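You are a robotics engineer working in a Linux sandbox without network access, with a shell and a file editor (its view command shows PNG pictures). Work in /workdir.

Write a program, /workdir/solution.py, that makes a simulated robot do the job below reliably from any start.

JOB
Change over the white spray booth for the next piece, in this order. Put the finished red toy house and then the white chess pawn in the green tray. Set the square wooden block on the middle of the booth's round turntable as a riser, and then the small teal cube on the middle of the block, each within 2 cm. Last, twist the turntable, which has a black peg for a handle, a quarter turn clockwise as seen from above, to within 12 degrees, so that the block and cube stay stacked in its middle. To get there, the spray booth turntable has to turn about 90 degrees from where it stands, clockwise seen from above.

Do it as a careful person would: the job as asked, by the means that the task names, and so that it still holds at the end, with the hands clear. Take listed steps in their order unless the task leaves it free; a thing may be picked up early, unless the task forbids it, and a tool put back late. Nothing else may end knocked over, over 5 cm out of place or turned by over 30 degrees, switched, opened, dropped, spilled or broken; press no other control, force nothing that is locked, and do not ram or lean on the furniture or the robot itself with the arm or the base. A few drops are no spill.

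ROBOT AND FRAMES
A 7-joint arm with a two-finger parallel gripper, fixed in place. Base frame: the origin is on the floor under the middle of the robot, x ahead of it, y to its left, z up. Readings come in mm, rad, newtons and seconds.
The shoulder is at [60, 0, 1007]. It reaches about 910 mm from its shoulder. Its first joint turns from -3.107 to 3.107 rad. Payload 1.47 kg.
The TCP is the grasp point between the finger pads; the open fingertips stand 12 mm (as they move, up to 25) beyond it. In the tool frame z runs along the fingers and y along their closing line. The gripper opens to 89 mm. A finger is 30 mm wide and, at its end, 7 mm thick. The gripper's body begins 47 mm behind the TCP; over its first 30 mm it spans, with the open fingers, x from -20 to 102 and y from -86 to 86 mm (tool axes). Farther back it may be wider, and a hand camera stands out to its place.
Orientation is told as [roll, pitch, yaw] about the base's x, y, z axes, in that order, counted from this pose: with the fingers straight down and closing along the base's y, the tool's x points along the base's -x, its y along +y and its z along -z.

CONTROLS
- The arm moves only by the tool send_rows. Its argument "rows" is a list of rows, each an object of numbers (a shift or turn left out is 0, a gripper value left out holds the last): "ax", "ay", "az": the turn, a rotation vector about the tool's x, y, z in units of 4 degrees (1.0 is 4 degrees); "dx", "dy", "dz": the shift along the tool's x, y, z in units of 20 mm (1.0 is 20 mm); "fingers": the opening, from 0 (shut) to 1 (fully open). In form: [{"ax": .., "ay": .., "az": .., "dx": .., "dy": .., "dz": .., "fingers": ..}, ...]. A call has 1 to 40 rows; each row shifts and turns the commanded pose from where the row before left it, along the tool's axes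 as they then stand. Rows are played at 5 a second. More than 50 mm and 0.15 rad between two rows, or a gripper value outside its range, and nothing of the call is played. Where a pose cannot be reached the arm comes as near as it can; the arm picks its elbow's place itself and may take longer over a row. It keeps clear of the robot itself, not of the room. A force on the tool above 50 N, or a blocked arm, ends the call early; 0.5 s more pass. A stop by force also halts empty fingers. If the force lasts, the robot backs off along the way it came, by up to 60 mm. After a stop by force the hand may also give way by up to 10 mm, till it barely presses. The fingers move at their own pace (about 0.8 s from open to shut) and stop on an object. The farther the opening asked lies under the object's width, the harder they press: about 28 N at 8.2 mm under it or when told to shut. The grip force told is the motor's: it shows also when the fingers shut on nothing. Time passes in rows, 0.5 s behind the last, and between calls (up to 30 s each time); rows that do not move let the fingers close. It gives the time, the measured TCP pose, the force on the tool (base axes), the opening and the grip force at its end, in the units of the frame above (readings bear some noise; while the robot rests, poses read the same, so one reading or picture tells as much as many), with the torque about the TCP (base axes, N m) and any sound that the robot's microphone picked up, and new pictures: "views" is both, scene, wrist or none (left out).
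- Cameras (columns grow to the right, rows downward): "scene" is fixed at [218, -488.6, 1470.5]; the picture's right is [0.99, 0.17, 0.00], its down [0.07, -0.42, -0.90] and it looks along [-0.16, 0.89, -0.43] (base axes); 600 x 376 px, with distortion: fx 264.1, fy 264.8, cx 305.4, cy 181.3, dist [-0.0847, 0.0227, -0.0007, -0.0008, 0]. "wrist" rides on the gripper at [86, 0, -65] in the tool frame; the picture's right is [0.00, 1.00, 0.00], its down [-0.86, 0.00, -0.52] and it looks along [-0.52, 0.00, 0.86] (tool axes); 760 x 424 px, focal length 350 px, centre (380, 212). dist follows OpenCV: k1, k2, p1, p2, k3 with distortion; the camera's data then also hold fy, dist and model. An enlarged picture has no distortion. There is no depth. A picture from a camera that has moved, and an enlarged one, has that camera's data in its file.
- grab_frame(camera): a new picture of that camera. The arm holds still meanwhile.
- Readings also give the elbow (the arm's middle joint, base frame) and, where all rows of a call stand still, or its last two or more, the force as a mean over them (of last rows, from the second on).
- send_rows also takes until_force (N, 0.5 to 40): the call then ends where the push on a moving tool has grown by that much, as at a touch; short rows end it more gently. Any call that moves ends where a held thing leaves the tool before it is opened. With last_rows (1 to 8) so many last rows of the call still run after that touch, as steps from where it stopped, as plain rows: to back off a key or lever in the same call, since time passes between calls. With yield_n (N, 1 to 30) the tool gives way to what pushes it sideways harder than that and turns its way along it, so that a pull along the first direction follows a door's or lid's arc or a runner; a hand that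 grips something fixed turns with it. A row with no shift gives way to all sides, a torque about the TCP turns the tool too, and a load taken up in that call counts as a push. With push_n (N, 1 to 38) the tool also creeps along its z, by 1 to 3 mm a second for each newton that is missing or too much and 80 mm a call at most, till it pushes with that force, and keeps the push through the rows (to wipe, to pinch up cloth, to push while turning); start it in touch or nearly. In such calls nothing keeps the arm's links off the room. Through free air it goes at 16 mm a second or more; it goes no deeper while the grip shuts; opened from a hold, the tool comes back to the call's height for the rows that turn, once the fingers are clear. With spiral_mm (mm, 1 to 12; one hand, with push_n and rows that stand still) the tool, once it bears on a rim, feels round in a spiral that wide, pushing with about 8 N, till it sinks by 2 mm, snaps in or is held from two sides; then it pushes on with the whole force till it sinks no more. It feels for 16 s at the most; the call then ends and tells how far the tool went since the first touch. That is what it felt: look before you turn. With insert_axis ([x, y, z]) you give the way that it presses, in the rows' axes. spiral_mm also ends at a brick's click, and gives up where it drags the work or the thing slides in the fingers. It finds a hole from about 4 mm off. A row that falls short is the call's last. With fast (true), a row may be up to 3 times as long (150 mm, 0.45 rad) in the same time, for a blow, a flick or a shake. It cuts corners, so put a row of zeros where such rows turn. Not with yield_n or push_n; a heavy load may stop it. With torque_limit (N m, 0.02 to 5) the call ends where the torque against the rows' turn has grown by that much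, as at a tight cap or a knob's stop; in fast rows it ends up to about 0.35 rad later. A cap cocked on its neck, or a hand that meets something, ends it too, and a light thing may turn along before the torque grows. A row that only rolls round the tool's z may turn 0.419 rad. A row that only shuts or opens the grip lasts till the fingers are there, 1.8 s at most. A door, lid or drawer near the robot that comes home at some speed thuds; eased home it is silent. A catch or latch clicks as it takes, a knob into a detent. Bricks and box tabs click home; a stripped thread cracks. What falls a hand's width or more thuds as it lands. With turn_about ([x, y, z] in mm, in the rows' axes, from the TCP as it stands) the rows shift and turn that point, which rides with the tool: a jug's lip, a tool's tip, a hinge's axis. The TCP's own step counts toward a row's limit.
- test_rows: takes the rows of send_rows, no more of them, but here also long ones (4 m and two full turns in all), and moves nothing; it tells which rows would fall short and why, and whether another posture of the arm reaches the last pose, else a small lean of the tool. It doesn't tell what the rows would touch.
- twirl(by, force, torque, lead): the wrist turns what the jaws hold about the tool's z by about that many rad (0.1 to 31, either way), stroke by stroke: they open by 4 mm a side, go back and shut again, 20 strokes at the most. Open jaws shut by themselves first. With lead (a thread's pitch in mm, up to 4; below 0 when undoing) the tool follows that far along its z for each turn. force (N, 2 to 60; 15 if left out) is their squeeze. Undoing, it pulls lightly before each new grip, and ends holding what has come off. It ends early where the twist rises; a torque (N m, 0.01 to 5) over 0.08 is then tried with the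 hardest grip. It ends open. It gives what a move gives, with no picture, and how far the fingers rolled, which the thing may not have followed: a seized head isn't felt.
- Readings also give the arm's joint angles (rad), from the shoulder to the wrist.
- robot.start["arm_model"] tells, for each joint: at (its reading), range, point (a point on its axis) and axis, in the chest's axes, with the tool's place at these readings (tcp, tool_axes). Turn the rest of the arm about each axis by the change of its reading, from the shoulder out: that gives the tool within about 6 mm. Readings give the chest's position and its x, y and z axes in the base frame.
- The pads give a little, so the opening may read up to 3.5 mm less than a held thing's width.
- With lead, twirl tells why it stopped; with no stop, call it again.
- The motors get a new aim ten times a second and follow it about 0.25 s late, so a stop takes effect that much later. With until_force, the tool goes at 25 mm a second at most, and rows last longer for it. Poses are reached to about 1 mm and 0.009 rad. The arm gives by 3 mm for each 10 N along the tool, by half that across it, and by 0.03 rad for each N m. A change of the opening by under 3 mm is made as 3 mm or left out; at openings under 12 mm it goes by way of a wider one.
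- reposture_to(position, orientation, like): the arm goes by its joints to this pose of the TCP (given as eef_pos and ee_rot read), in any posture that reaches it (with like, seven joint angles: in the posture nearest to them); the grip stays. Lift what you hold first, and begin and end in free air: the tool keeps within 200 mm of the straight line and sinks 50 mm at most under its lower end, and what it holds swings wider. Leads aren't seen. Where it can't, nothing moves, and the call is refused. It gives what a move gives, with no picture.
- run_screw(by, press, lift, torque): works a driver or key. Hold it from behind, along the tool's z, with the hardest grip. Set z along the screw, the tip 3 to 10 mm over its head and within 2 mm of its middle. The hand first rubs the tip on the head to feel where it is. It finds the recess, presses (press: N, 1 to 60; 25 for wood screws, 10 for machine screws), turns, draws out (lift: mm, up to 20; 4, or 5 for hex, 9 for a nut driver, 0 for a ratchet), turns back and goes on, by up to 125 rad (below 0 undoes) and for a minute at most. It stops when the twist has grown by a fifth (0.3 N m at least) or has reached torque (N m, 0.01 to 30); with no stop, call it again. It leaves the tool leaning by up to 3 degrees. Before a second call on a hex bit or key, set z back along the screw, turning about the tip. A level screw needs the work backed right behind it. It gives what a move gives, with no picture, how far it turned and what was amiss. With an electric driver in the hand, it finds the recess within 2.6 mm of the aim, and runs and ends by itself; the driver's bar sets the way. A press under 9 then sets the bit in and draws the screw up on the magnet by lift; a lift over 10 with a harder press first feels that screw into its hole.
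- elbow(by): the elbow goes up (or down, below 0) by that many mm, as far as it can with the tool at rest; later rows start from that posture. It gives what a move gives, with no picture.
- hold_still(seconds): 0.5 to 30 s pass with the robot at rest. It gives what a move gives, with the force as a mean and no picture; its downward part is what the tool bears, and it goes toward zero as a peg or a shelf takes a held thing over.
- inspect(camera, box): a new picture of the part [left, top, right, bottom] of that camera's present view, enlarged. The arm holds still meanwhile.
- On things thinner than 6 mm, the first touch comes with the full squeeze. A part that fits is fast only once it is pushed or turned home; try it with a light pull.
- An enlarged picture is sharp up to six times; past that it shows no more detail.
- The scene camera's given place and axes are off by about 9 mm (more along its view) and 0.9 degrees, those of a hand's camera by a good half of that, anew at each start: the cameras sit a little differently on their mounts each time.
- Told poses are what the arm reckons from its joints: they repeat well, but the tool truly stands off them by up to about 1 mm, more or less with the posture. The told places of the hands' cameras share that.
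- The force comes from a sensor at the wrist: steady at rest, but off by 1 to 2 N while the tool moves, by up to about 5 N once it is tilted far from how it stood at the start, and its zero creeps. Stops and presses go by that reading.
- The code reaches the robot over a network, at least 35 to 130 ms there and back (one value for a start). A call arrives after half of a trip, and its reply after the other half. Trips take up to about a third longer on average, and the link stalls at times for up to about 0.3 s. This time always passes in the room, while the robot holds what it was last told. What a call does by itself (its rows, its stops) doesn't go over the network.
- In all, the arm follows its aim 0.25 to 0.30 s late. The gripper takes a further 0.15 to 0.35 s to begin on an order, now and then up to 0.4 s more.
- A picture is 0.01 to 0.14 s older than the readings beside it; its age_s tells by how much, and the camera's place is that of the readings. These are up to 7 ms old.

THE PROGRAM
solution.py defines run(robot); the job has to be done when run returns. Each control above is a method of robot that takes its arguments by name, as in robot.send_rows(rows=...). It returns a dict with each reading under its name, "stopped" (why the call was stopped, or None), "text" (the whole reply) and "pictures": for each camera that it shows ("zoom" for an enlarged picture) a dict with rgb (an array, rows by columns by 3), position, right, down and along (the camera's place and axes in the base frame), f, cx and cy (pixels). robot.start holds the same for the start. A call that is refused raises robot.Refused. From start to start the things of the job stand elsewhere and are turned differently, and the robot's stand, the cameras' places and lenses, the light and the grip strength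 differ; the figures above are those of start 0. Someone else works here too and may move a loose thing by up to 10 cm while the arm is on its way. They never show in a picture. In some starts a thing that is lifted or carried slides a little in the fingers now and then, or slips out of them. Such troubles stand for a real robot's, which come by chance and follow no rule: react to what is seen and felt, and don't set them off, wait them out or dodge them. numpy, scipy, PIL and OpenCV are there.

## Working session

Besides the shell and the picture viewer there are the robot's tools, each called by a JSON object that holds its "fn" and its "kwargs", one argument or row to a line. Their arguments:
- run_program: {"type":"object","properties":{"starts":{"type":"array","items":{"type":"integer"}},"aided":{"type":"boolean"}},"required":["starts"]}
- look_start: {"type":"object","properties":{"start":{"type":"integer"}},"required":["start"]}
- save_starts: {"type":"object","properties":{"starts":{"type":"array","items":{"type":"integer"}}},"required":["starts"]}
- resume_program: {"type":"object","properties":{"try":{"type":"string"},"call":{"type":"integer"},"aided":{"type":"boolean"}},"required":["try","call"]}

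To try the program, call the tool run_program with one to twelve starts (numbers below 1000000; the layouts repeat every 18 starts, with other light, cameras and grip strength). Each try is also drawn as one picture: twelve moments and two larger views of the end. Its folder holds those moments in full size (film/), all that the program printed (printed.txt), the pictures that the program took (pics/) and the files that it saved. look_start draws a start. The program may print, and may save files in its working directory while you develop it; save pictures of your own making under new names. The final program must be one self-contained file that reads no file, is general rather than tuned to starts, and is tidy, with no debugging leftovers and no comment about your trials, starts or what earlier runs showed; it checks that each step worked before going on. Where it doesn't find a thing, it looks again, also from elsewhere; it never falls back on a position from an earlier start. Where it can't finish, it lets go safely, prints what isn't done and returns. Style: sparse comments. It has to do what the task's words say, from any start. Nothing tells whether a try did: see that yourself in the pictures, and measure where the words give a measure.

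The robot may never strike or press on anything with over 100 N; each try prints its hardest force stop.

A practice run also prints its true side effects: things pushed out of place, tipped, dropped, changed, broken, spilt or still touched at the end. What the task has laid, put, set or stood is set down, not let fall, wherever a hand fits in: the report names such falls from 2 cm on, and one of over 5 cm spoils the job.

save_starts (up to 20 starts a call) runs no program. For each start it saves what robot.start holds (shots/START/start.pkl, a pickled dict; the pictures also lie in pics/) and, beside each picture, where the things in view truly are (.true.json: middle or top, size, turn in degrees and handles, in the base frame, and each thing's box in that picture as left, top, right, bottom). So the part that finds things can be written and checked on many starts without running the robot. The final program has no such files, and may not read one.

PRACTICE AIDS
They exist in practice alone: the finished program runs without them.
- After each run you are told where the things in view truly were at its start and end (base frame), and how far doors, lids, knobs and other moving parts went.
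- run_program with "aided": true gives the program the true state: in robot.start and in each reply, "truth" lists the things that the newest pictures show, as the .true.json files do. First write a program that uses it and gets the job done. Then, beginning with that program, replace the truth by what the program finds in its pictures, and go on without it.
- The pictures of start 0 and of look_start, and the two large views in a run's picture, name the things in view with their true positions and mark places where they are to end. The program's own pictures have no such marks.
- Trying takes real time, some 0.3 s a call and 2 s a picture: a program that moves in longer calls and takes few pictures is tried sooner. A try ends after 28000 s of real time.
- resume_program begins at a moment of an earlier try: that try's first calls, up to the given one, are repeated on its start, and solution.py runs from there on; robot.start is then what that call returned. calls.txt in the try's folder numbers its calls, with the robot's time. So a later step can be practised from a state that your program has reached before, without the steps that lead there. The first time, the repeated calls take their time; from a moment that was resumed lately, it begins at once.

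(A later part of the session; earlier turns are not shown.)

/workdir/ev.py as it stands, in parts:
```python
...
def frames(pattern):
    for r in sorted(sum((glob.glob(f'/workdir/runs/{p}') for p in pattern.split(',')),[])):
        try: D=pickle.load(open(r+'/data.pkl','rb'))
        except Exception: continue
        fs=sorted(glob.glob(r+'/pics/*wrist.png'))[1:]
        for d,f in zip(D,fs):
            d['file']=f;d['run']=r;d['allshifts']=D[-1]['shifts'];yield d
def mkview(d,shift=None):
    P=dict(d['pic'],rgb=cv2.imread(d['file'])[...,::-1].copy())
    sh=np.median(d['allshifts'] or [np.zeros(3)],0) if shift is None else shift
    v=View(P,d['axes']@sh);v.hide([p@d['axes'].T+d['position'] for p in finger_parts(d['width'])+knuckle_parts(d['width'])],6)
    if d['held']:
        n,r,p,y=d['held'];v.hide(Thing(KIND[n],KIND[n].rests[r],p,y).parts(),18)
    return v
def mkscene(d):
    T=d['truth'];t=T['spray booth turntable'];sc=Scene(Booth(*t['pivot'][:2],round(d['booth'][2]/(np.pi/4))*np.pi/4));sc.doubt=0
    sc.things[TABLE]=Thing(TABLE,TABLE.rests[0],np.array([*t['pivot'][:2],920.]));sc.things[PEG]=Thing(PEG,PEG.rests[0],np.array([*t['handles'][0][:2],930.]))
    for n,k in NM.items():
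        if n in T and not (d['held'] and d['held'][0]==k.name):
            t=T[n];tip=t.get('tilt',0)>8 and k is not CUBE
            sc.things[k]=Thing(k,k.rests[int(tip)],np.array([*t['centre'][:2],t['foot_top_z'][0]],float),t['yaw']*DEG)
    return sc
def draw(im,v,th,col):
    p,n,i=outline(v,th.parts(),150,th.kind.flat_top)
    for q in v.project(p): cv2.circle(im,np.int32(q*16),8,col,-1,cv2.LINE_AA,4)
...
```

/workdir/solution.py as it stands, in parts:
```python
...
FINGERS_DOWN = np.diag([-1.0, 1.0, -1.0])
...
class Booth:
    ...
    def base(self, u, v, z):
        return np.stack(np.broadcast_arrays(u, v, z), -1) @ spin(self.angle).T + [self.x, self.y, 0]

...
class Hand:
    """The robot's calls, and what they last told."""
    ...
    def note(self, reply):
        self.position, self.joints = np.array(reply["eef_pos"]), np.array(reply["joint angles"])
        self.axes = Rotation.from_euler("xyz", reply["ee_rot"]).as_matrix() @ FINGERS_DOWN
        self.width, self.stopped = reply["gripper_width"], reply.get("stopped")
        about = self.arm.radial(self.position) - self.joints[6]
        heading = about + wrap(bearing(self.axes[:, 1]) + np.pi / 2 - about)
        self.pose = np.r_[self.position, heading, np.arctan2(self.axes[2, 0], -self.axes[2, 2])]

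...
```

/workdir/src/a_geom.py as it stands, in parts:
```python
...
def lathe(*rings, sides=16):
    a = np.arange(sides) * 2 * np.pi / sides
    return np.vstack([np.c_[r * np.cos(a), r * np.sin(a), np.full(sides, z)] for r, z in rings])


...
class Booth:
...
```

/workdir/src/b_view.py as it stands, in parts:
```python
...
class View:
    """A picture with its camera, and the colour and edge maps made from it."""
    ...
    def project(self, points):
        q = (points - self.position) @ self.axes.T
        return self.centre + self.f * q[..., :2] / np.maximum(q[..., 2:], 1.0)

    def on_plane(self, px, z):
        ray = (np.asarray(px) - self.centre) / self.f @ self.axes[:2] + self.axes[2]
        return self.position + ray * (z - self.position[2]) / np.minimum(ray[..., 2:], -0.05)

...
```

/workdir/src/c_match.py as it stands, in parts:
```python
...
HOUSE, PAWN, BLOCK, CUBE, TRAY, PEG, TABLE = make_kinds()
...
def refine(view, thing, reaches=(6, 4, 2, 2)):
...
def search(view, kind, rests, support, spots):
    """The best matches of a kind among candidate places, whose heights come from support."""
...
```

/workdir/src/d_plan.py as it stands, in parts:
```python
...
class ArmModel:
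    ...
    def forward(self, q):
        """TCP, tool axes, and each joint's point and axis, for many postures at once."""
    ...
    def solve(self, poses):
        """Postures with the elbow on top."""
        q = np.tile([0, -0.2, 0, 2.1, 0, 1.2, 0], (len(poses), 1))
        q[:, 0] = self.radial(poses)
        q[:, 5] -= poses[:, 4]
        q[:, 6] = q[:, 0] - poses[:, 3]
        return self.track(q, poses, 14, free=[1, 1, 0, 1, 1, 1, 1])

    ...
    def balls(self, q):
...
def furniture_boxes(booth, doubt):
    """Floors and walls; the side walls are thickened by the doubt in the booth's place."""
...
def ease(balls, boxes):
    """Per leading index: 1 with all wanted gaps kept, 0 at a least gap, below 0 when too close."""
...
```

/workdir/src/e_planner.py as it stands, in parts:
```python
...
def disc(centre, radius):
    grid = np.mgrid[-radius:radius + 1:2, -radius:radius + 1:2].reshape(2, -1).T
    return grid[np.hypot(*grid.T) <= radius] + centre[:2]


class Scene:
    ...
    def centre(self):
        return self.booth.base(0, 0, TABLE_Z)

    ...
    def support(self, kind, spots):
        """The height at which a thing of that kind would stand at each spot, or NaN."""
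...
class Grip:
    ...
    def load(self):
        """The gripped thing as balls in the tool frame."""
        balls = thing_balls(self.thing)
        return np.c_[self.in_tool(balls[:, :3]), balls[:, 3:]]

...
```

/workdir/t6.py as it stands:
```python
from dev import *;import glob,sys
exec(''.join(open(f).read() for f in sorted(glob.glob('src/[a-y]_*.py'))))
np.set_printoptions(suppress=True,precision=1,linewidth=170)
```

```bash
cd /workdir && cat > t11.py <<'EOF'
import pickle, sys, glob
import numpy as np
exec(''.join(open(f).read() for f in sorted(glob.glob('src/[a-y]_*.py'))))
f = lambda q: np.round(q,2).tolist()
st0 = pickle.load(open('/workdir/shots/0/start.pkl','rb')); arm = ArmModel(st0)
q0=np.array(st0['joint angles'])
booth=Booth(573,290,np.pi/4); fl,wl=furniture_boxes(booth,0)
for p in ([350,-100,1159,0.0,0.5],[350,-160,1159,0.0,0.5],[350,-260,1159,0.0,0.5]):
    p=np.array(p,float); q=arm.solve(p[None])[0][0]; Q=np.linspace(q0,q,9)
    tcp,tool,_,_=arm.forward(Q)
    print(f(q), (tcp-np.linspace(tcp[0],tcp[-1],9)).round().tolist())
    b=arm.balls(Q); b[...,4]=0;b[...,5]=1000
    print((ease(b,fl+wl)*1000).round())
EOF
python3 t11.py
```

```text
[-0.5, -0.92, 0.0, 2.37, 0.24, 1.25, -0.52] [[0.0, 0.0, 0.0], [-4.0, 1.0, 7.0], [-7.0, 1.0, 12.0], [-10.0, -0.0, 16.0], [-12.0, -1.0, 18.0], [-12.0, -2.0, 18.0], [-10.0, -3.0, 15.0], [-6.0, -2.0, 9.0], [0.0, 0.0, 0.0]]
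[145. 162. 181. 202. 223. 244. 262. 276. 288.]
[-0.72, -0.8, 0.0, 2.3, 0.34, 1.26, -0.76] [[0.0, 0.0, 0.0], [-2.0, 0.0, 8.0], [-4.0, 0.0, 14.0], [-5.0, -0.0, 18.0], [-6.0, -1.0, 20.0], [-6.0, -2.0, 19.0], [-6.0, -2.0, 16.0], [-4.0, -2.0, 9.0], [0.0, 0.0, 0.0]]
[145. 169. 193. 217. 241. 264. 286. 307. 322.]
[-0.96, -0.54, 0.0, 2.13, 0.42, 1.28, -1.03] [[0.0, 0.0, 0.0], [2.0, 2.0, 11.0], [4.0, 3.0, 20.0], [4.0, 3.0, 25.0], [5.0, 2.0, 27.0], [4.0, 1.0, 25.0], [3.0, 0.0, 20.0], [2.0, -0.0, 12.0], [0.0, 0.0, 0.0]]
[145. 179. 212. 237. 257. 276. 295. 309. 322.]
```

```bash
cd /workdir && cat src/[a-y]_*.py > solution.py && cat >> solution.py <<'EOF'

def run(robot):
    hand = Hand(robot); f = lambda q: np.round(q,2).tolist()
    def hop(name, q):
        tcp, tool = (x[0] for x in hand.arm.forward(q[None])[:2])
        rot = Rotation.from_matrix(tool @ FINGERS_DOWN).as_euler('xyz')
        t = robot.hold_still(seconds=0.5)['t']; qa = hand.joints
        try: rep = robot.reposture_to(position=tcp.tolist(), orientation=rot.tolist(), like=q.tolist())
        except robot.Refused as e: print(name, 'REF', e); return False
        hand.note(rep)
        print(name, '%.1fs'%(rep['t']-t), 'dq', f(q-qa), 'err', f(hand.joints-q), rep['stopped'] or '', [l for l in rep['text'].splitlines() if 'leant' in l])
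        return True
    q0 = hand.joints.copy()
    S = lambda *p: hand.arm.solve(np.array([p],float))[0][0]
    q1 = S(350,-100,1159,0.0,0.5)
    for s in (1, 0.9, 0.8, 0.7, 0.5, 0.3, 0.1):
        if hop(f'share {s}', q0+(q1-q0)*s): break
    hop('rest', q1)
    hop('back', q0)
    hop('again', q1)
    b = Booth(573,290,np.pi/4)
    hop('front', S(*b.base(-300,-150,1050), 0, 0.6))
    hop('inside', S(*b.base(-120,-150,1050), 0.5, 0.9))
    hop('into wall', S(*b.base(-100,-280,1050), 0.3, 0.9))
    hop('front', S(*b.base(-300,-150,1050), 0, 0.6))
    hop('into bench', S(*b.base(-250,-150,900), 0, 0.6))
EOF
```

```text
(no output)
```

{"fn": "run_program", "kwargs": {
  "starts": [0],
  "aided": true
}}

```text
start 0: the program ran to its end; ended at 30 s after 28 calls; force stops 2, the hardest at 50 N; side effects: none; picture: runs/023_start0/film.png
truly, at the start (base frame, mm): toy house middle [619.0, 312.0, 952.0], turned -70.0 degrees; green tray middle [227.0, 513.0, 917.0], turned -42.0 degrees; chess pawn middle [396.0, 202.0, 925.0], turned 64.0 degrees; wooden block middle [218.0, 296.0, 915.0], turned -174.0 degrees; spray booth turntable top top [573.0, 290.0, 930.0], turned -45.0 degrees; test cube middle [276.0, 185.0, 912.0], turned 125.0 degrees; spray booth turntable middle [574.0, 289.0, 923.0], turned to -0.0 degrees (shut 0.0, open 360.0); spray booth fan switch middle [603.0, 9.0, 1327.0], turned to -0.0 degrees (shut 0.0, open 50.0); primer sprayer trigger middle [689.0, -53.0, 1066.0], turned to -0.0 degrees (shut 0.0, open 20.0); primer sprayer middle [710.0, -74.0, 1006.0], turned -45.0 degrees
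truly, at the end (base frame, mm): toy house middle [619.0, 312.0, 952.0], turned -70.0 degrees; spray booth turntable top top [573.0, 290.0, 930.0], turned -45.0 degrees; spray booth turntable middle [574.0, 289.0, 923.0], turned to -0.0 degrees (shut 0.0, open 360.0); primer sprayer middle [710.0, -74.0, 1006.0], turned -45.0 degrees; primer sprayer trigger middle [689.0, -53.0, 1066.0], turned to -0.0 degrees (shut 0.0, open 20.0); primed drawer middle [380.0, 309.0, 719.0], slid to 0.0 (shut 0.0, open 380.0); spray booth fan switch middle [603.0, 9.0, 1327.0], turned to -0.0 degrees (shut 0.0, open 50.0)
truly, parts that move: spray booth turntable turns from 0 (shut) to 360 (open) degrees: -0 at the start, -0 to -0 on the way, -0 at the end; spray booth fan switch turns from 0 (shut) to 50 (open) degrees: -0 at the start, -0 to -0 on the way, -0 at the end; primer sprayer trigger turns from 0 (shut) to 20 (open) degrees: -0 at the start, -0 to -0 on the way, -0 at the end; primed drawer slides from 0 (shut) to 380 (open) mm: 0 at the start, 0 to 0 on the way, 0 at the end
share 1 REF it found no way there; nothing moved
share 0.9 REF it found no way there; nothing moved
share 0.8 REF it found no way there; nothing moved
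share 0.7 REF it found no way there; nothing moved
share 0.5 REF it found no way there; nothing moved
share 0.3 1.8s dq [0.28, -0.04, -0.22, 0.15, -0.08, -0.18, -0.89] err [0.04, 0.01, -0.02, 0.01, -0.02, -0.01, 0.02]  []
rest REF it found no way there; nothing moved
back 1.8s dq [-0.31, 0.03, 0.23, -0.15, 0.1, 0.2, 0.87] err [0.01, 0.01, 0.0, -0.0, -0.01, -0.0, 0.01]  []
again REF it found no way there; nothing moved
front 3.7s dq [1.32, 0.1, -0.72, 0.75, -0.41, -1.27, -2.59] err [-0.0, -0.0, 0.0, 0.0, -0.0, 0.0, 0.0]  []
inside 2.1s dq [0.28, 0.47, -0.0, -0.29, 1.01, -0.32, -1.13] err [0.01, 0.0, -0.01, 0.0, -0.0, -0.0, 0.0]  []
into wall 1.2s dq [-0.15, 0.31, 0.01, -0.32, -0.11, -0.04, 0.15] err [0.1, -0.15, -0.03, 0.16, 0.04, 0.02, -0.05] the force on the tool passed its limit at 50 N (the readings are from after the stop); the commanded pose is now the measured one []
front 2.0s dq [-0.25, -0.63, 0.03, 0.45, -0.93, 0.34, 1.03] err [-0.0, 0.0, 0.0, 0.0, -0.0, 0.0, 0.0]  []
into bench 1.5s dq [0.08, 0.45, 0.0, 0.15, -0.19, -0.6, 0.24] err [-0.01, -0.05, 0.01, -0.02, 0.05, 0.08, -0.05] the force on the tool passed its limit at 50 N (the readings are from after the stop); the commanded pose is now the measured one []
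```

```bash
cd /workdir && python3 - <<'EOF'
import cv2, numpy as np
ims=[cv2.imread(f) for f in ('start0/pics/000_scene.png','runs/022_start0/film/'+sorted(__import__('os').listdir('runs/022_start0/film'))[7],'runs/019_start9/film/'+sorted(__import__('os').listdir('runs/019_start9/film'))[10],'runs/016_start8/film/'+sorted(__import__('os').listdir('runs/016_start8/film'))[1])]
ims=[cv2.resize(i,(750,470)) for i in ims]
cv2.imwrite('a.png',np.vstack([np.hstack(ims[:2]),np.hstack(ims[2:])]))
EOF
```

```text
(no output)
```

View /workdir/a.png

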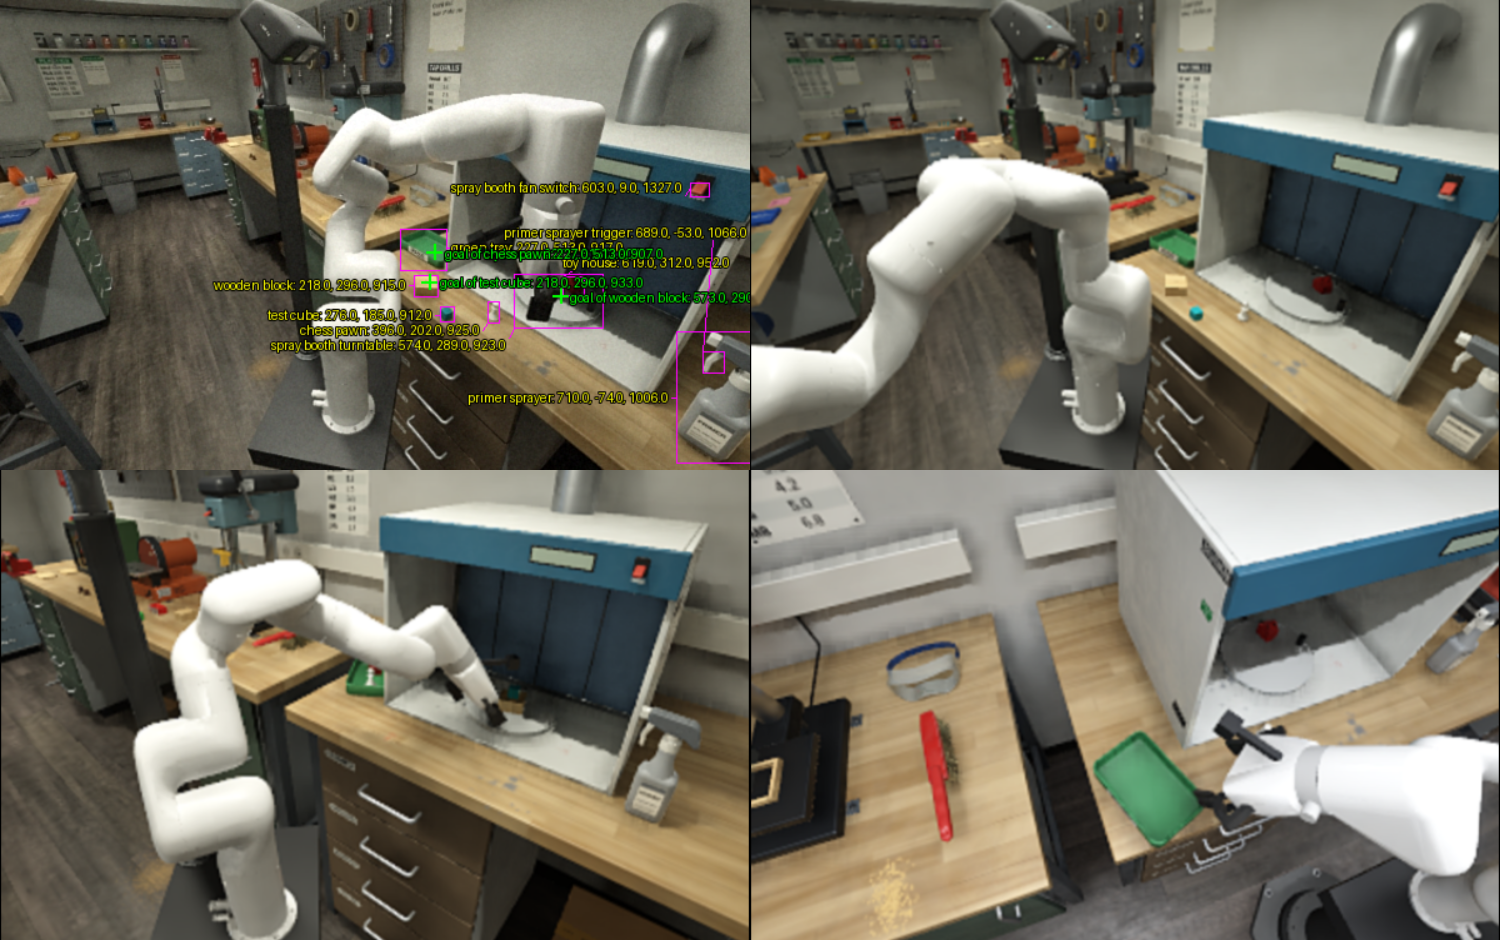

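```bash
cd /workdir && cat > t12.py <<'EOF'
import pickle, sys, glob
import numpy as np
exec(''.join(open(f).read() for f in sorted(glob.glob('src/[a-y]_*.py'))))
mx,my=map(float,sys.argv[1:3]); r=float(sys.argv[3])
ims=[]
for s in range(18):
    st = pickle.load(open(f'shots/{s}/start.pkl','rb')); p=st['pictures']['scene']; v=View(p)
    if s==0:
        print(v.on_plane([248,284],740))
    px=v.project(np.array([[mx,my,z] for z in (740,1400)]))
    print(s, v.position.round(), px.round().tolist())
    im=cv2.resize(v.rgb.clip(0,255).astype(np.uint8)[...,::-1],None,fx=2,fy=2).copy()
    for z in (740,900,1100,1300,1400):
        ring=v.project(lathe((r,z),sides=12)+[mx,my,0])*2+.5
        cv2.polylines(im,[ring.round().astype(np.int32)],True,(0,255,255),1)
    c=int(np.clip(v.project(np.array([mx,my,1100.]))[0]*2,150,1050))
    ims.append(im[:,c-150:c+150])
sel=[0,1,2,3,5,7,9,11,13,15]
cv2.imwrite('a.png',np.vstack([np.hstack([ims[k] for k in sel[:5]]),np.hstack([ims[k] for k in sel[5:]])]))
EOF
python3 t12.py -120 200 30
```

```text
[-98.70642492 155.18066102 740.        ]
0 [ 218. -489. 1470.] [[247.0, 274.0], [223.0, 85.0]]
1 [  57.  642. 1469.] [[538.0, 453.0], [922.0, 94.0]]
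2 [ 405. -489. 1471.] [[-64.0, 442.0], [-277.0, 124.0]]
3 [ 400. -488. 1632.] [[133.0, 396.0], [85.0, 183.0]]
4 [  59.  646. 1470.] [[633.0, 551.0], [2814.0, 376.0]]
5 [ 394. -492. 1468.] [[307.0, 183.0], [309.0, -1.0]]
6 [  59.  496. 1468.] [[577.0, 650.0], [117675.0, 30590.0]]
7 [ 394. -639. 1472.] [[299.0, 280.0], [297.0, 126.0]]
8 [ 227.  648. 1625.] [[559.0, 480.0], [2103.0, 1101.0]]
9 [ 221. -489. 1470.] [[147.0, 302.0], [62.0, 34.0]]
10 [ 230. -643. 1473.] [[-299.0, 628.0], [-837.0, 213.0]]
11 [  51.  495. 1464.] [[374.0, 202.0], [631.0, -102.0]]
12 [ 229.  648. 1627.] [[561.0, 579.0], [116912.0, 75386.0]]
13 [  58.  497. 1467.] [[497.0, 496.0], [40281.0, 11022.0]]
14 [ 401. -488. 1475.] [[85.0, 403.0], [35.0, 142.0]]
15 [ 396. -491. 1467.] [[247.0, 179.0], [210.0, -27.0]]
16 [  53.  638. 1632.] [[443.0, 538.0], [514.0, 245.0]]
17 [  49.  495. 1464.] [[335.0, 178.0], [431.0, -150.0]]
```

View /workdir/a.png

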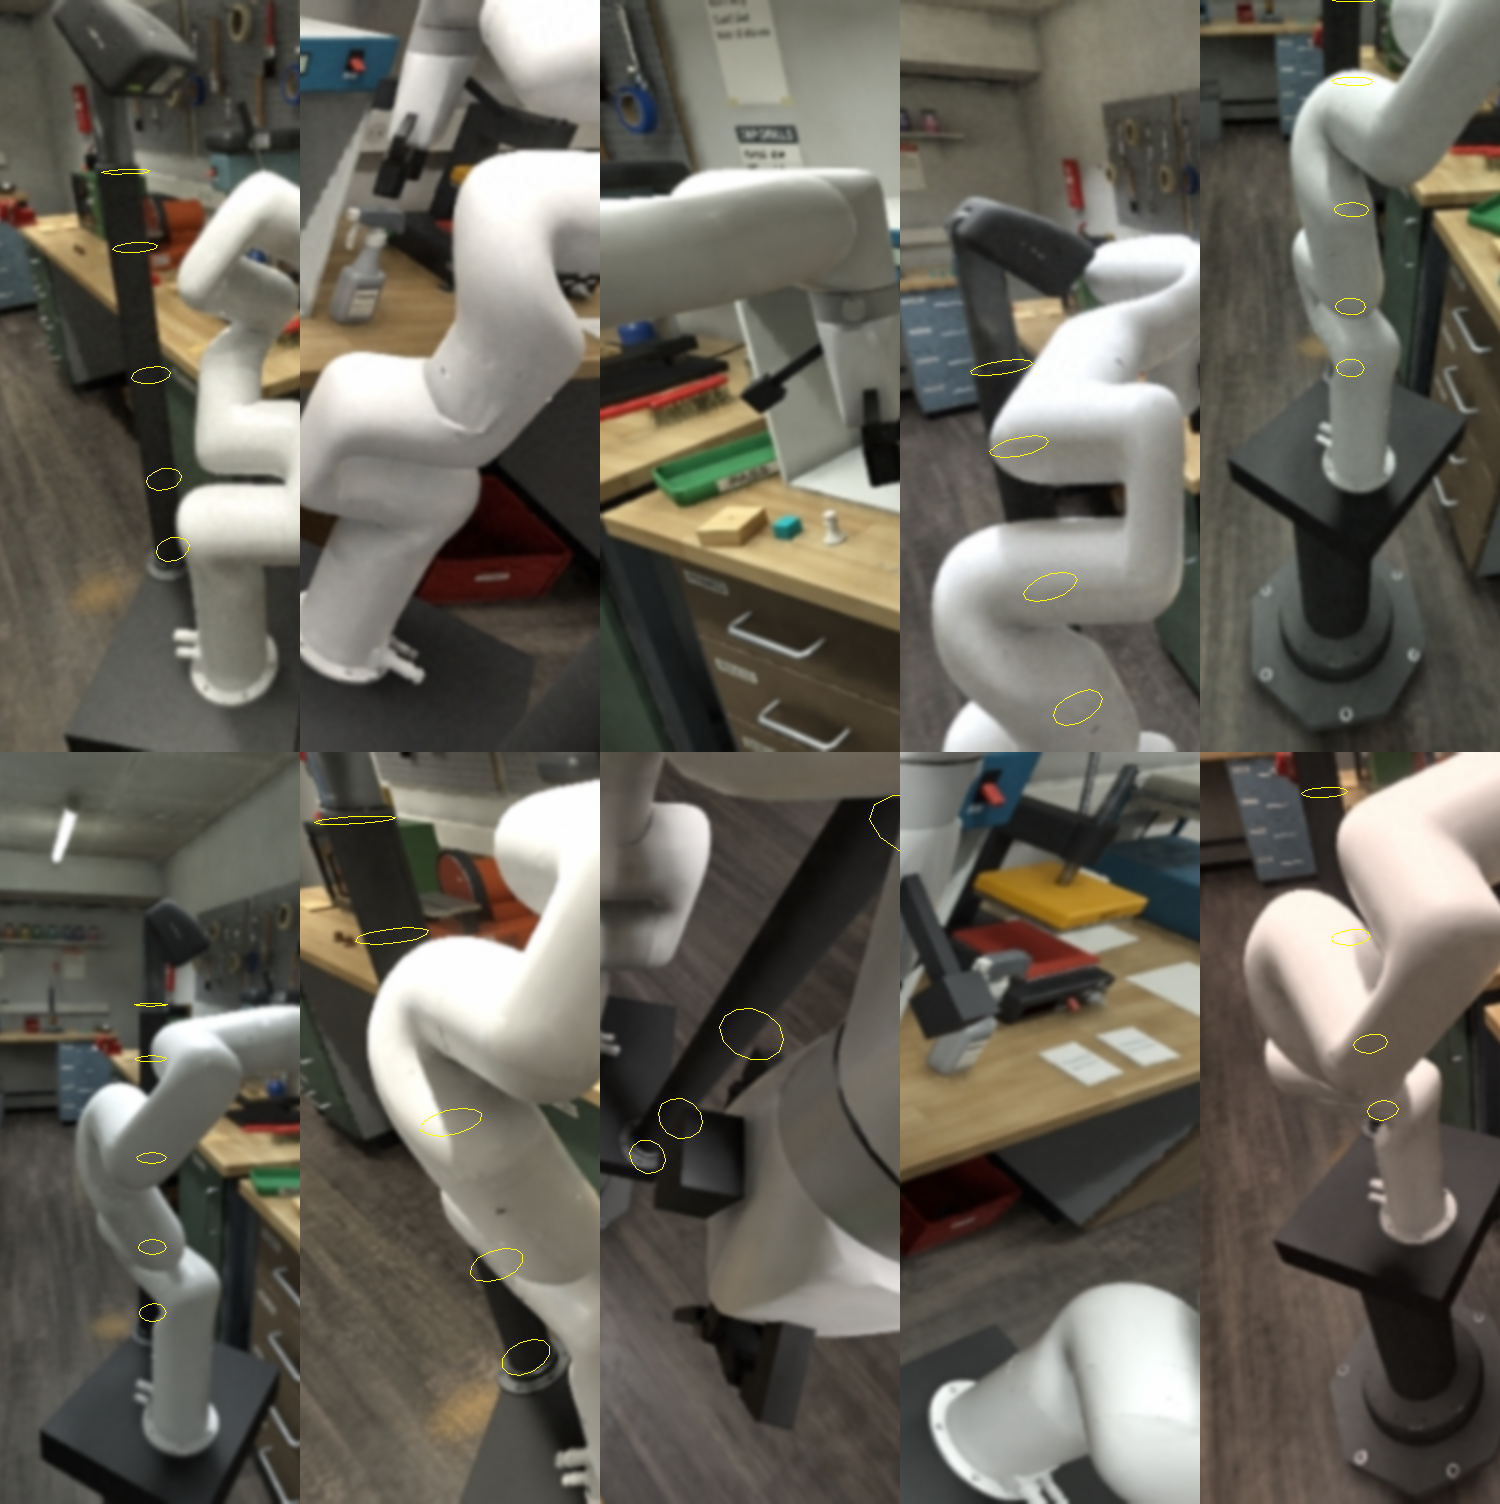

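```bash
cd /workdir && cat src/[a-y]_*.py > solution.py && cat >> solution.py <<'EOF'

def run(robot):
    hand = Hand(robot); f = lambda q: np.round(q,2).tolist()
    def hop(q):
        q = np.array(q,float)
        tcp, tool = (x[0] for x in hand.arm.forward(q[None])[:2])
        rot = Rotation.from_matrix(tool @ FINGERS_DOWN).as_euler('xyz')
        try: rep = robot.reposture_to(position=tcp.tolist(), orientation=rot.tolist(), like=q.tolist())
        except robot.Refused as e: return 'R'
        hand.note(rep)
        return 'ok' if np.abs(hand.joints-q).max()<0.12 else 'D'+str(f(hand.joints))
    P = lambda a,b: [a,b,0,1.5-b*0.85,0,1.2,0]
    print(hop(P(0.6,-0.4)))
    for q1 in (0.3,0.1,-0.1,-0.3,-0.5,-0.7,-0.9,-1.1,-1.3,-1.5):
        hop(P(q1,-0.35)); out=[]
        for q2 in (-0.55,-0.65,-0.75,-0.85,-0.95,-1.1,-1.3,-1.5):
            r = hop(P(q1,q2)); 
            if r!='ok': out.append((q2,r)); break
        print(q1,out); hop(P(q1,-0.35))
EOF
```

```text
(no output)
```

{"fn": "run_program", "kwargs": {
  "starts": [11],
  "aided": true
}}

```text
start 11: the program ran to its end; ended at 82 s after 71 calls; force stops 0; side effects: none; picture: runs/024_start11/film.png
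truly, at the start (base frame, mm): toy house middle [451.0, 590.0, 952.0], turned 49.0 degrees; green tray middle [5.0, 726.0, 917.0], turned -152.0 degrees; chess pawn middle [291.0, 430.0, 925.0], turned -153.0 degrees; wooden block middle [121.0, 524.0, 915.0], turned -51.0 degrees; spray booth turntable top top [431.0, 573.0, 930.0], turned -45.0 degrees; test cube middle [176.0, 473.0, 912.0], turned 51.0 degrees; spray booth turntable middle [432.0, 572.0, 923.0], turned to 0.0 degrees (shut 0.0, open 360.0)
truly, at the end (base frame, mm): toy house middle [451.0, 590.0, 952.0], turned 49.0 degrees; green tray middle [5.0, 726.0, 917.0], turned -152.0 degrees; chess pawn middle [291.0, 430.0, 925.0], turned -153.0 degrees; wooden block middle [121.0, 524.0, 915.0], turned -51.0 degrees; spray booth turntable top top [431.0, 573.0, 930.0], turned -45.0 degrees; test cube middle [176.0, 473.0, 912.0], turned 51.0 degrees; spray booth turntable middle [432.0, 572.0, 923.0], turned to 0.0 degrees (shut 0.0, open 360.0)
truly, parts that move: spray booth turntable turns from 0 (shut) to 360 (open) degrees: 0 at the start, 0 to 0 on the way, 0 at the end; spray booth fan switch turns from 0 (shut) to 50 (open) degrees: -0 at the start, -0 to -0 on the way, -0 at the end; primer sprayer trigger turns from 0 (shut) to 20 (open) degrees: -0 at the start, -0 to -0 on the way, -0 at the end
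ok
0.3 []
0.1 []
-0.1 []
-0.3 []
-0.5 [(-0.75, 'R')]
-0.7 [(-0.75, 'R')]
-0.9 [(-0.85, 'R')]
-1.1 [(-0.75, 'R')]
-1.3 [(-0.75, 'R')]
-1.5 [(-0.65, 'R')]
```

```bash
cd /workdir && cat > t13.py <<'EOF'
import pickle, sys, glob
import numpy as np
exec(''.join(open(f).read() for f in sorted(glob.glob('src/[a-y]_*.py'))))
np.set_printoptions(suppress=True, precision=0, linewidth=200)
st0 = pickle.load(open('/workdir/shots/0/start.pkl','rb')); arm = ArmModel(st0)
P = lambda a,b: [a,b,0,1.5-b*0.85,0,1.2,0]
ok=[P(-0.3,x) for x in(-.55,-.75,-.95,-1.1,-1.3,-1.5)]+[P(-.5,-.65),P(-.7,-.65),P(-.9,-.75),P(-1.1,-.65),P(-1.3,-.65),P(-1.5,-.55),[-1.14,-0.82,0.5,2.03,0.42,1.68,1.55],[-0.75,-0.72,0.36,2.26,0.3,1.22,1.14],[-1.415,-0.775,0.717,1.881,0.501,1.859,2.438],[-1.761, -0.663, 0.771, 1.517, 0.511, 2.077, 2.299],[2.94, 0.4, -2.27, 2.37, -0.63, 0.42, 1.24],[-0.96,-0.54,0,2.13,.42,1.28,-1.03]]
no=[P(-.5,-.75),P(-.7,-.75),P(-.9,-.85),P(-1.1,-.75),P(-1.3,-.75),P(-1.5,-.65),[-0.96,-0.85,0.36,2.12,0.37,1.55,0.96]]
def feat(Q):
    Q=np.array(Q); _,tool,pts,ax=arm.forward(Q); el=pts[:,3]; up=ax[:,2]*np.sign(np.sum(ax[:,2]*(el-arm.shoulder),1))[:,None]
    B=[el, el-40*ax[:,3], el-80*ax[:,3], el-120*ax[:,3]]+[arm.shoulder+up*d-s*ax[:,3] for d,s in ((180,0),(230,0),(270,0),(270,80))]
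    return np.stack([np.hypot(b[:,0]+120,b[:,1]-170) for b in B],1)
for n,Q in (('ok',ok),('no',no)):
    for q,x in zip(Q,feat(Q)): print(n,np.round(q[:3],2).tolist(),x)
EOF
python3 t13.py
```

```text
ok [-0.3, -0.55, 0.0] [158. 188. 221. 256. 168. 149. 136. 206.]
ok [-0.3, -0.75, 0.0] [125. 161. 199. 237. 148. 127. 116. 193.]
ok [-0.3, -0.95, 0.0] [110. 150. 190. 230. 133. 115. 109. 189.]
ok [-0.3, -1.1, 0.0] [110. 150. 190. 230. 125. 111. 111. 190.]
ok [-0.3, -1.3, 0.0] [119. 156. 195. 234. 120. 109. 116. 193.]
ok [-0.3, -1.5, 0.0] [128. 163. 201. 239. 117. 109. 119. 195.]
ok [-0.5, -0.65, 0.0] [121. 146. 177. 210. 145. 118.  99. 162.]
ok [-0.7, -0.65, 0.0] [112. 124. 146. 174. 139. 109.  85. 126.]
ok [-0.9, -0.75, 0.0] [ 91.  84.  95. 119. 127.  95.  70.  76.]
ok [-1.1, -0.65, 0.0] [128. 107.  98. 104. 149. 125. 109.  70.]
ok [-1.3, -0.65, 0.0] [149. 116.  90.  77. 164. 147. 137.  68.]
ok [-1.5, -0.55, 0.0] [183. 147. 114.  88. 189. 179. 172.  97.]
ok [-1.14, -0.82, 0.5] [127. 102.  87.  87. 135. 111.  98.  62.]
ok [-0.75, -0.72, 0.36] [ 93. 104. 127. 156. 129.  96.  69. 119.]
ok [-1.42, -0.78, 0.72] [187. 160. 138. 122. 167. 155. 152. 101.]
ok [-1.76, -0.66, 0.77] [246. 217. 190. 166. 210. 209. 211. 152.]
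ok [2.94, 0.4, -2.27] [156. 194. 232. 270. 192. 178. 168. 243.]
ok [-0.96, -0.54, 0.0] [146. 137. 140. 154. 158. 134. 115. 108.]
no [-0.5, -0.75, 0.0] [100. 129. 163. 199. 133. 104.  84. 153.]
no [-0.7, -0.75, 0.0] [ 87. 101. 127. 159. 125.  91.  65. 113.]
no [-0.9, -0.85, 0.0] [ 69.  60.  74. 103. 115.  80.  55.  61.]
no [-1.1, -0.75, 0.0] [110.  84.  72.  81. 138. 113.  97.  49.]
no [-1.3, -0.75, 0.0] [138. 101.  70.  51. 156. 139. 131.  55.]
no [-1.5, -0.65, 0.0] [174. 136.  99.  67. 183. 173. 169.  89.]
no [-0.96, -0.85, 0.36] [ 88.  71.  74.  94. 118.  86.  64.  63.]
```

```bash
cd /workdir && cat ev.py | head -60; cat fake.py; ls runs/019_start11/pics/*.png | head -14
```

```text
# offline detector evaluation on aided runs
exec(open('/workdir/t6.py').read())
import time
NM={'toy house':HOUSE,'chess pawn':PAWN,'wooden block':BLOCK,'test cube':CUBE,'green tray':TRAY}
KIND={k.name:k for k in (HOUSE,PAWN,BLOCK,CUBE,TRAY,PEG,TABLE)}
def frames(pattern):
    for r in sorted(sum((glob.glob(f'/workdir/runs/{p}') for p in pattern.split(',')),[])):
        try: D=pickle.load(open(r+'/data.pkl','rb'))
        except Exception: continue
        fs=sorted(glob.glob(r+'/pics/*wrist.png'))[1:]
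        for d,f in zip(D,fs):
            d['file']=f;d['run']=r;d['allshifts']=D[-1]['shifts'];yield d
def mkview(d,shift=None):
    P=dict(d['pic'],rgb=cv2.imread(d['file'])[...,::-1].copy())
    sh=np.median(d['allshifts'] or [np.zeros(3)],0) if shift is None else shift
    v=View(P,d['axes']@sh);v.hide([p@d['axes'].T+d['position'] for p in finger_parts(d['width'])+knuckle_parts(d['width'])],6)
    if d['held']:
        n,r,p,y=d['held'];v.hide(Thing(KIND[n],KIND[n].rests[r],p,y).parts(),18)
    return v
def mkscene(d):
    T=d['truth'];t=T['spray booth turntable'];sc=Scene(Booth(*t['pivot'][:2],round(d['booth'][2]/(np.pi/4))*np.pi/4));sc.doubt=0
    sc.things[TABLE]=Thing(TABLE,TABLE.rests[0],np.array([*t['pivot'][:2],920.]));sc.things[PEG]=Thing(PEG,PEG.rests[0],np.array([*t['handles'][0][:2],930.]))
    for n,k in NM.items():
        if n in T and not (d['held'] and d['held'][0]==k.name):
            t=T[n];tip=t.get('tilt',0)>8 and k is not CUBE
            sc.things[k]=Thing(k,k.rests[int(tip)],np.array([*t['centre'][:2],t['foot_top_z'][0]],float),t['yaw']*DEG)
    return sc
def draw(im,v,th,col):
    p,n,i=outline(v,th.parts(),150,th.kind.flat_top)
    for q in v.project(p): cv2.circle(im,np.int32(q*16),8,col,-1,cv2.LINE_AA,4)
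def crop(d,v,th,text,size=150):
    im=cv2.imread(d['file']);c=v.project(th.middle());r=max(30,v.scale(th.middle())*np.linalg.norm(th.rest.size)*0.75);k=size/2/r
    M=np.array([[k,0,size/2-k*c[0]],[0,k,size/2-k*c[1]]]);o=cv2.warpAffine(im,M,(size,size),flags=cv2.INTER_CUBIC)
    p,n,i=outline(v,th.parts(),60,th.kind.flat_top)
    for q in v.project(p): cv2.circle(o,np.int32((M@[*q,1])*16),10,(255,0,255),-1,cv2.LINE_AA,4)
    cv2.putText(o,text,(2,12),0,.4,(0,0,0),3);cv2.putText(o,text,(2,12),0,.4,(0,255,255),1);return o
def one(d):
    v=mkview(d);sc=mkscene(d);out=[]
    for k in (PEG,TRAY,BLOCK,CUBE,HOUSE,PAWN,TABLE):
        if d['held'] and d['held'][0]==k.name: continue
        t0=time.process_time()
        F=search(v,k,k.rests,lambda at:sc.support(k,at),disc(sc.centre(),620 if k is not TABLE else 150));dt=time.process_time()-t0
        t=sc.things.get(k);vis=v.sees(np.vstack(t.parts())).mean() if t else 0
        near=lambda f:t is not None and np.linalg.norm((f.position-t.position)[:2])<(12 if k is not TRAY else 15) and (k.rests.index(f.rest)>0)==(k.rests.index(t.rest)>0)
        good=[f for f in F if near(f)];bad=[f for f in F if not near(f)]
        tag=d['run'].split('/')[-1].replace('_start','s')+f":{d['n']}"
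        r=dict(kind=k.name,tag=tag,vis=vis,dt=dt,good=good[0].score if good else 0,bad=bad[0].score if bad else 0)
        if good: r['err']=sc.booth.local(good[0].position)-sc.booth.local(t.position);r['yaw']=wrap(good[0].yaw-t.yaw,min(np.pi,t.rest.period) or 1e-9)/DEG;r['gim']=crop(d,v,good[0],f"{tag} {good[0].score:.2f} {np.hypot(*r['err'][:2]):.0f}");r['scale']=v.scale(t.position)
        elif vis>.5: r['gim']=crop(d,v,t,tag+' none')
        if bad: r['bim']=crop(d,v,bad[0],f"{tag} {bad[0].score:.2f}/{r['good']:.2f}");r['bdist']=np.linalg.norm((bad[0].position-t.position)[:2]) if t else 999
        out.append(r)
    return out
if __name__=='__main__':
    from multiprocessing import Pool
    cv2.setNumThreads(1)
    fr=[d for d in frames(sys.argv[1]) if d['booth'] and 'spray booth turntable' in d['truth']]
    with Pool(2) as p: R=sum(p.map(one,fr[::int(sys.argv[2])],4),[])
    pickle.dump(R,open('ev.pkl','wb'))
    for k in KIND:
        r=[x for x in R if x['kind']==k];full=[x for x in r if x['vis']>.99];g=np.array([x['good'] for x in full]);b=np.sort([x['bad'] for x in r])[::-1]
# kinematic stand-in for planner stress tests
exec(open('/workdir/t6.py').read())
import time,collections
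NM={'toy house':HOUSE,'chess pawn':PAWN,'wooden block':BLOCK,'test cube':CUBE,'green tray':TRAY}
LAY={}
def layout(s):
    T={}
    for k in range(s%18,72,18): T.update(load(k)[1])
    return T
class Fake:
    class Refused(Exception): pass
    def __init__(s,start,scene):
        s.start=start;s.A=ArmModel(start);s.q=np.array([start['joint angles']]);s.w=OPEN;s.scene=scene;s.min=dict(gap=999,q6=9,err=0,elb=0);s.rowsn=0;s.where={}
    def reply(s,stopped=None):
        t,R,P,_=s.A.forward(s.q)
        return {'eef_pos':t[0],'ee_rot':Rotation.from_matrix(R[0]@FINGERS_DOWN).as_euler('xyz'),'joint angles':s.q[0],'gripper_width':s.w,'stopped':stopped,'text':'every row is in reach'}
    def rec(s,err):
        fl,wa=furniture_boxes(s.scene.booth,0);B=s.A.balls(s.q);B[...,4]=0;B[...,5]=1000;g=ease(B,fl+wa)[0]*1000
        t,R,_,_=s.A.forward(s.q);hb=hand_balls(s.w)[0];hb[:,:3]=hb[:,:3]@R[0].T+t[0];hb[:,4]=0;hb[:,5]=1000;g=min(g,ease(hb[None],wa)[0]*1000+15)
        for k,v in (('gap',g),('q6',s.q[0,5]),('err',-err)):
            if v<s.min[k]: s.min[k]=v;s.where[k]=s.phase
    def play(s,rows,rec=True):
        t,R,_,_=s.A.forward(s.q);p,R=t[0],R[0];worst=0
        for r in rows:
            if 'fingers' in r: s.w=r['fingers']*OPEN or s.gw;continue
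            p=p+R@[r['dx'],r['dy'],r['dz']]*20;R=R@Rotation.from_rotvec(np.array([r['ax'],r['ay'],r['az']])*4*DEG).as_matrix()
            pose=np.r_[p,bearing(R[:,1])+np.pi/2,np.arctan2(R[2,0],-R[2,2])][None]
            s.q,e=s.A.track(s.q,pose,4);s.q=np.clip(s.q,s.A.range[:,0],s.A.range[:,1]);worst=max(worst,e[0])
            if rec: s.rec(e[0]);s.rowsn+=1
        return worst
    def send_rows(s,rows,until_force=None):
        if until_force==4: s.play(rows[:len(rows)*16//28]);return s.reply('touch')
        s.play(rows);return s.reply()
    def test_rows(s,rows):
        q=s.q;e=s.play(rows,False);s.q=q;return dict(text='every row is in reach' if e<5 else 'no')
    def elbow(s,by):
        t,R,_,_=s.A.forward(s.q);h=s.job.hand.pose[None]
        s.q=s.A.solve(h)[0]
        return s.reply()
def trial(seed):
    rng=np.random.default_rng(seed);s=seed%72;d,_=load(s);T=layout(s);c,a=booth(T);sc=Scene(Booth(*c,a));sc.doubt=0
    sc.things[TABLE]=Thing(TABLE,TABLE.rests[0],np.r_[c,920.]);sc.things[PEG]=Thing(PEG,PEG.rests[0],sc.booth.base(0,-90,930.))
    for n,k in NM.items(): t=T[n];sc.things[k]=Thing(k,k.rests[0],np.array([*t['centre'][:2],t['foot_top_z'][0]],float),t['yaw']*DEG)
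    moved=''
    if seed>=18:
        k=[HOUSE,PAWN,BLOCK,CUBE,TRAY][rng.integers(5)];t=sc.things[k]
        for _ in range(200):
            n=Thing(k,t.rest,t.position+spin(rng.uniform(0,7))[:,0]*rng.uniform(30,100),rng.uniform(0,7) if k is not TRAY else t.yaw+rng.normal()*.2)
            P=np.vstack(n.parts());z=sc.support(TRAY if k is TRAY else k,P if k is not TRAY else n.position[None]+cuboid((-40,40),(-40,40),[0]))
            B=thing_balls(n);B[:,4]=3;B[:,5]=4
            if np.all(np.abs(z-t.position[2])<1) and ease(B[None],[b for b in sc.boxes([k])+furniture_boxes(sc.booth,0)[1]+furniture_boxes(sc.booth,0)[0] if b[7]>t.position[2]+1])[0]>0 and not (k is TRAY and any(n.covers(o.position,-45) for o in sc.things.values() if o is not t)):
                sc.things[k]=n;moved=f"{k.name}{sc.booth.local(n.position)[:2].round()}";break
    F=Fake(d,sc);J=Job(F);F.job=J;F.phase='survey';log=[];truth=dict(sc.things)
    def observe(least=0):
        if J.lost>={TABLE}: J.scene.things.update(truth);J.scene.booth=sc.booth;J.scene.doubt=0;J.lost.clear()
        J.lost.clear();J.seen=set(J.scene.things)
    J.observe=observe
    take=J.take
    def mytake(kind,choose):
        F.phase='take '+kind.name
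        def ch(t):
            g=choose(t)
            if g: F.gw=g.width;ch.g=g
            return g
        try: r=take(kind,ch)
        except Setback as e: log.append(f"[{kind.name}: {e}]");raise
        log.append(f"{kind.name[0:2]} h{(r.pose[3]-F.A.radial(r.pose))/DEG:.0f}t{r.pose[4]/DEG:.0f} {r.cost:.1f}");F.phase='after '+kind.name;return r
    J.take=mytake
    place=J.place
    def myplace(kind):
        try: place(kind)
        except Setback as e: log.append(f"[place {kind.name}: {e}]");raise
    J.place=myplace
    t0=time.process_time();ok='ok'
    try: J.work()
    except Failed as e: ok='FAIL '+str(e)
    m=F.min
    flag=ok!='ok' or m['gap']<15 or m['q6']<0 or m['err']<-3 or any('[' in l for l in log)
    return flag,f"{seed} {ok} {moved} gap {m['gap']:.0f}@{F.where.get('gap')} q6 {m['q6']:.2f}@{F.where.get('q6')} err {-m['err']:.0f} rows {F.rowsn} {time.process_time()-t0:.0f}s | "+' | '.join(log[:9])
if __name__=='__main__':
    from multiprocessing import Pool
    with Pool(2) as p:
        n=0
        for flag,l in p.imap(trial,range(int(sys.argv[1]),int(sys.argv[2]))):
            n+=flag
            if flag or len(sys.argv)>3: print(l,flush=True)
    print('flagged',n)
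runs/019_start11/pics/000_scene.png
runs/019_start11/pics/000_wrist.png
runs/019_start11/pics/005_wrist.png
runs/019_start11/pics/010_wrist.png
runs/019_start11/pics/015_wrist.png
runs/019_start11/pics/021_wrist.png
runs/019_start11/pics/026_wrist.png
runs/019_start11/pics/031_wrist.png
runs/019_start11/pics/036_wrist.png
runs/019_start11/pics/041_wrist.png
runs/019_start11/pics/046_wrist.png
runs/019_start11/pics/053_wrist.png
runs/019_start11/pics/058_wrist.png
runs/019_start11/pics/064_wrist.png
```

```bash
cd /workdir && cat > t14.py <<'EOF'
exec(open('/workdir/ev.py').read().split("if __name__")[0])
ims=[]
for pat,ns in (('019_start11',(3,9,12,21)),('019_start12',(6,7))):
  for d in frames(pat):
    if d['n']-0 not in ns and d['n'] not in ns: continue
    v=mkview(d);sc=mkscene(d)
    if TRAY not in sc.things:
        d2=[x for x in frames(pat)][-1]; sc=mkscene(d2)
    F=search(v,TRAY,TRAY.rests,lambda at:sc.support(TRAY,at),disc(sc.centre(),620))
    t=refine(v,sc.things[TRAY])
    print(pat,d['n'],'true',round(t.score,2),round(t.share,2),[(round(f.score,2),round(f.share,2),(f.position-t.position).round().tolist()) for f in F[:3]])
    im=cv2.imread(d['file']);draw(im,v,t,(255,0,255));ims.append(im)
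cv2.imwrite('a.png',np.vstack([np.hstack(ims[k:k+2]) for k in (0,2,4)]))
EOF
OMP_NUM_THREADS=1 python3 t14.py
```

```text
019_start11 3 true 0.6 0.9 [(0.69, 0.94, [-6.0, -6.0, 0.0]), (0.58, 0.92, [-0.0, -2.0, 0.0]), (0.57, 0.92, [-0.0, -2.0, 0.0])]
019_start11 9 true 0.0 0.0 [(0.45, 0.47, [12.0, 52.0, 0.0]), (0.24, 0.74, [66.0, 60.0, 0.0]), (0.22, 0.71, [69.0, 37.0, 0.0])]
019_start11 12 true 0.85 1.0 [(0.83, 1.0, [2.0, 1.0, 0.0]), (0.83, 1.0, [2.0, 1.0, 0.0]), (0.66, 1.0, [-10.0, -5.0, 0.0])]
019_start11 21 true 0.78 0.62 [(0.63, 0.59, [-11.0, -6.0, 0.0]), (0.32, 0.64, [-8.0, 1.0, 0.0]), (0.22, 0.7, [-4.0, 17.0, 0.0])]
019_start12 6 true 0.75 0.59 [(0.54, 0.57, [-9.0, 12.0, 0.0]), (0.12, 0.72, [30.0, 9.0, 0.0]), (0.11, 0.72, [30.0, 7.0, 0.0])]
019_start12 7 true 0.69 0.61 [(0.75, 0.62, [-1.0, 3.0, 0.0]), (0.7, 0.6, [1.0, -2.0, 0.0]), (0.57, 0.5, [-44.0, 12.0, 0.0])]
```

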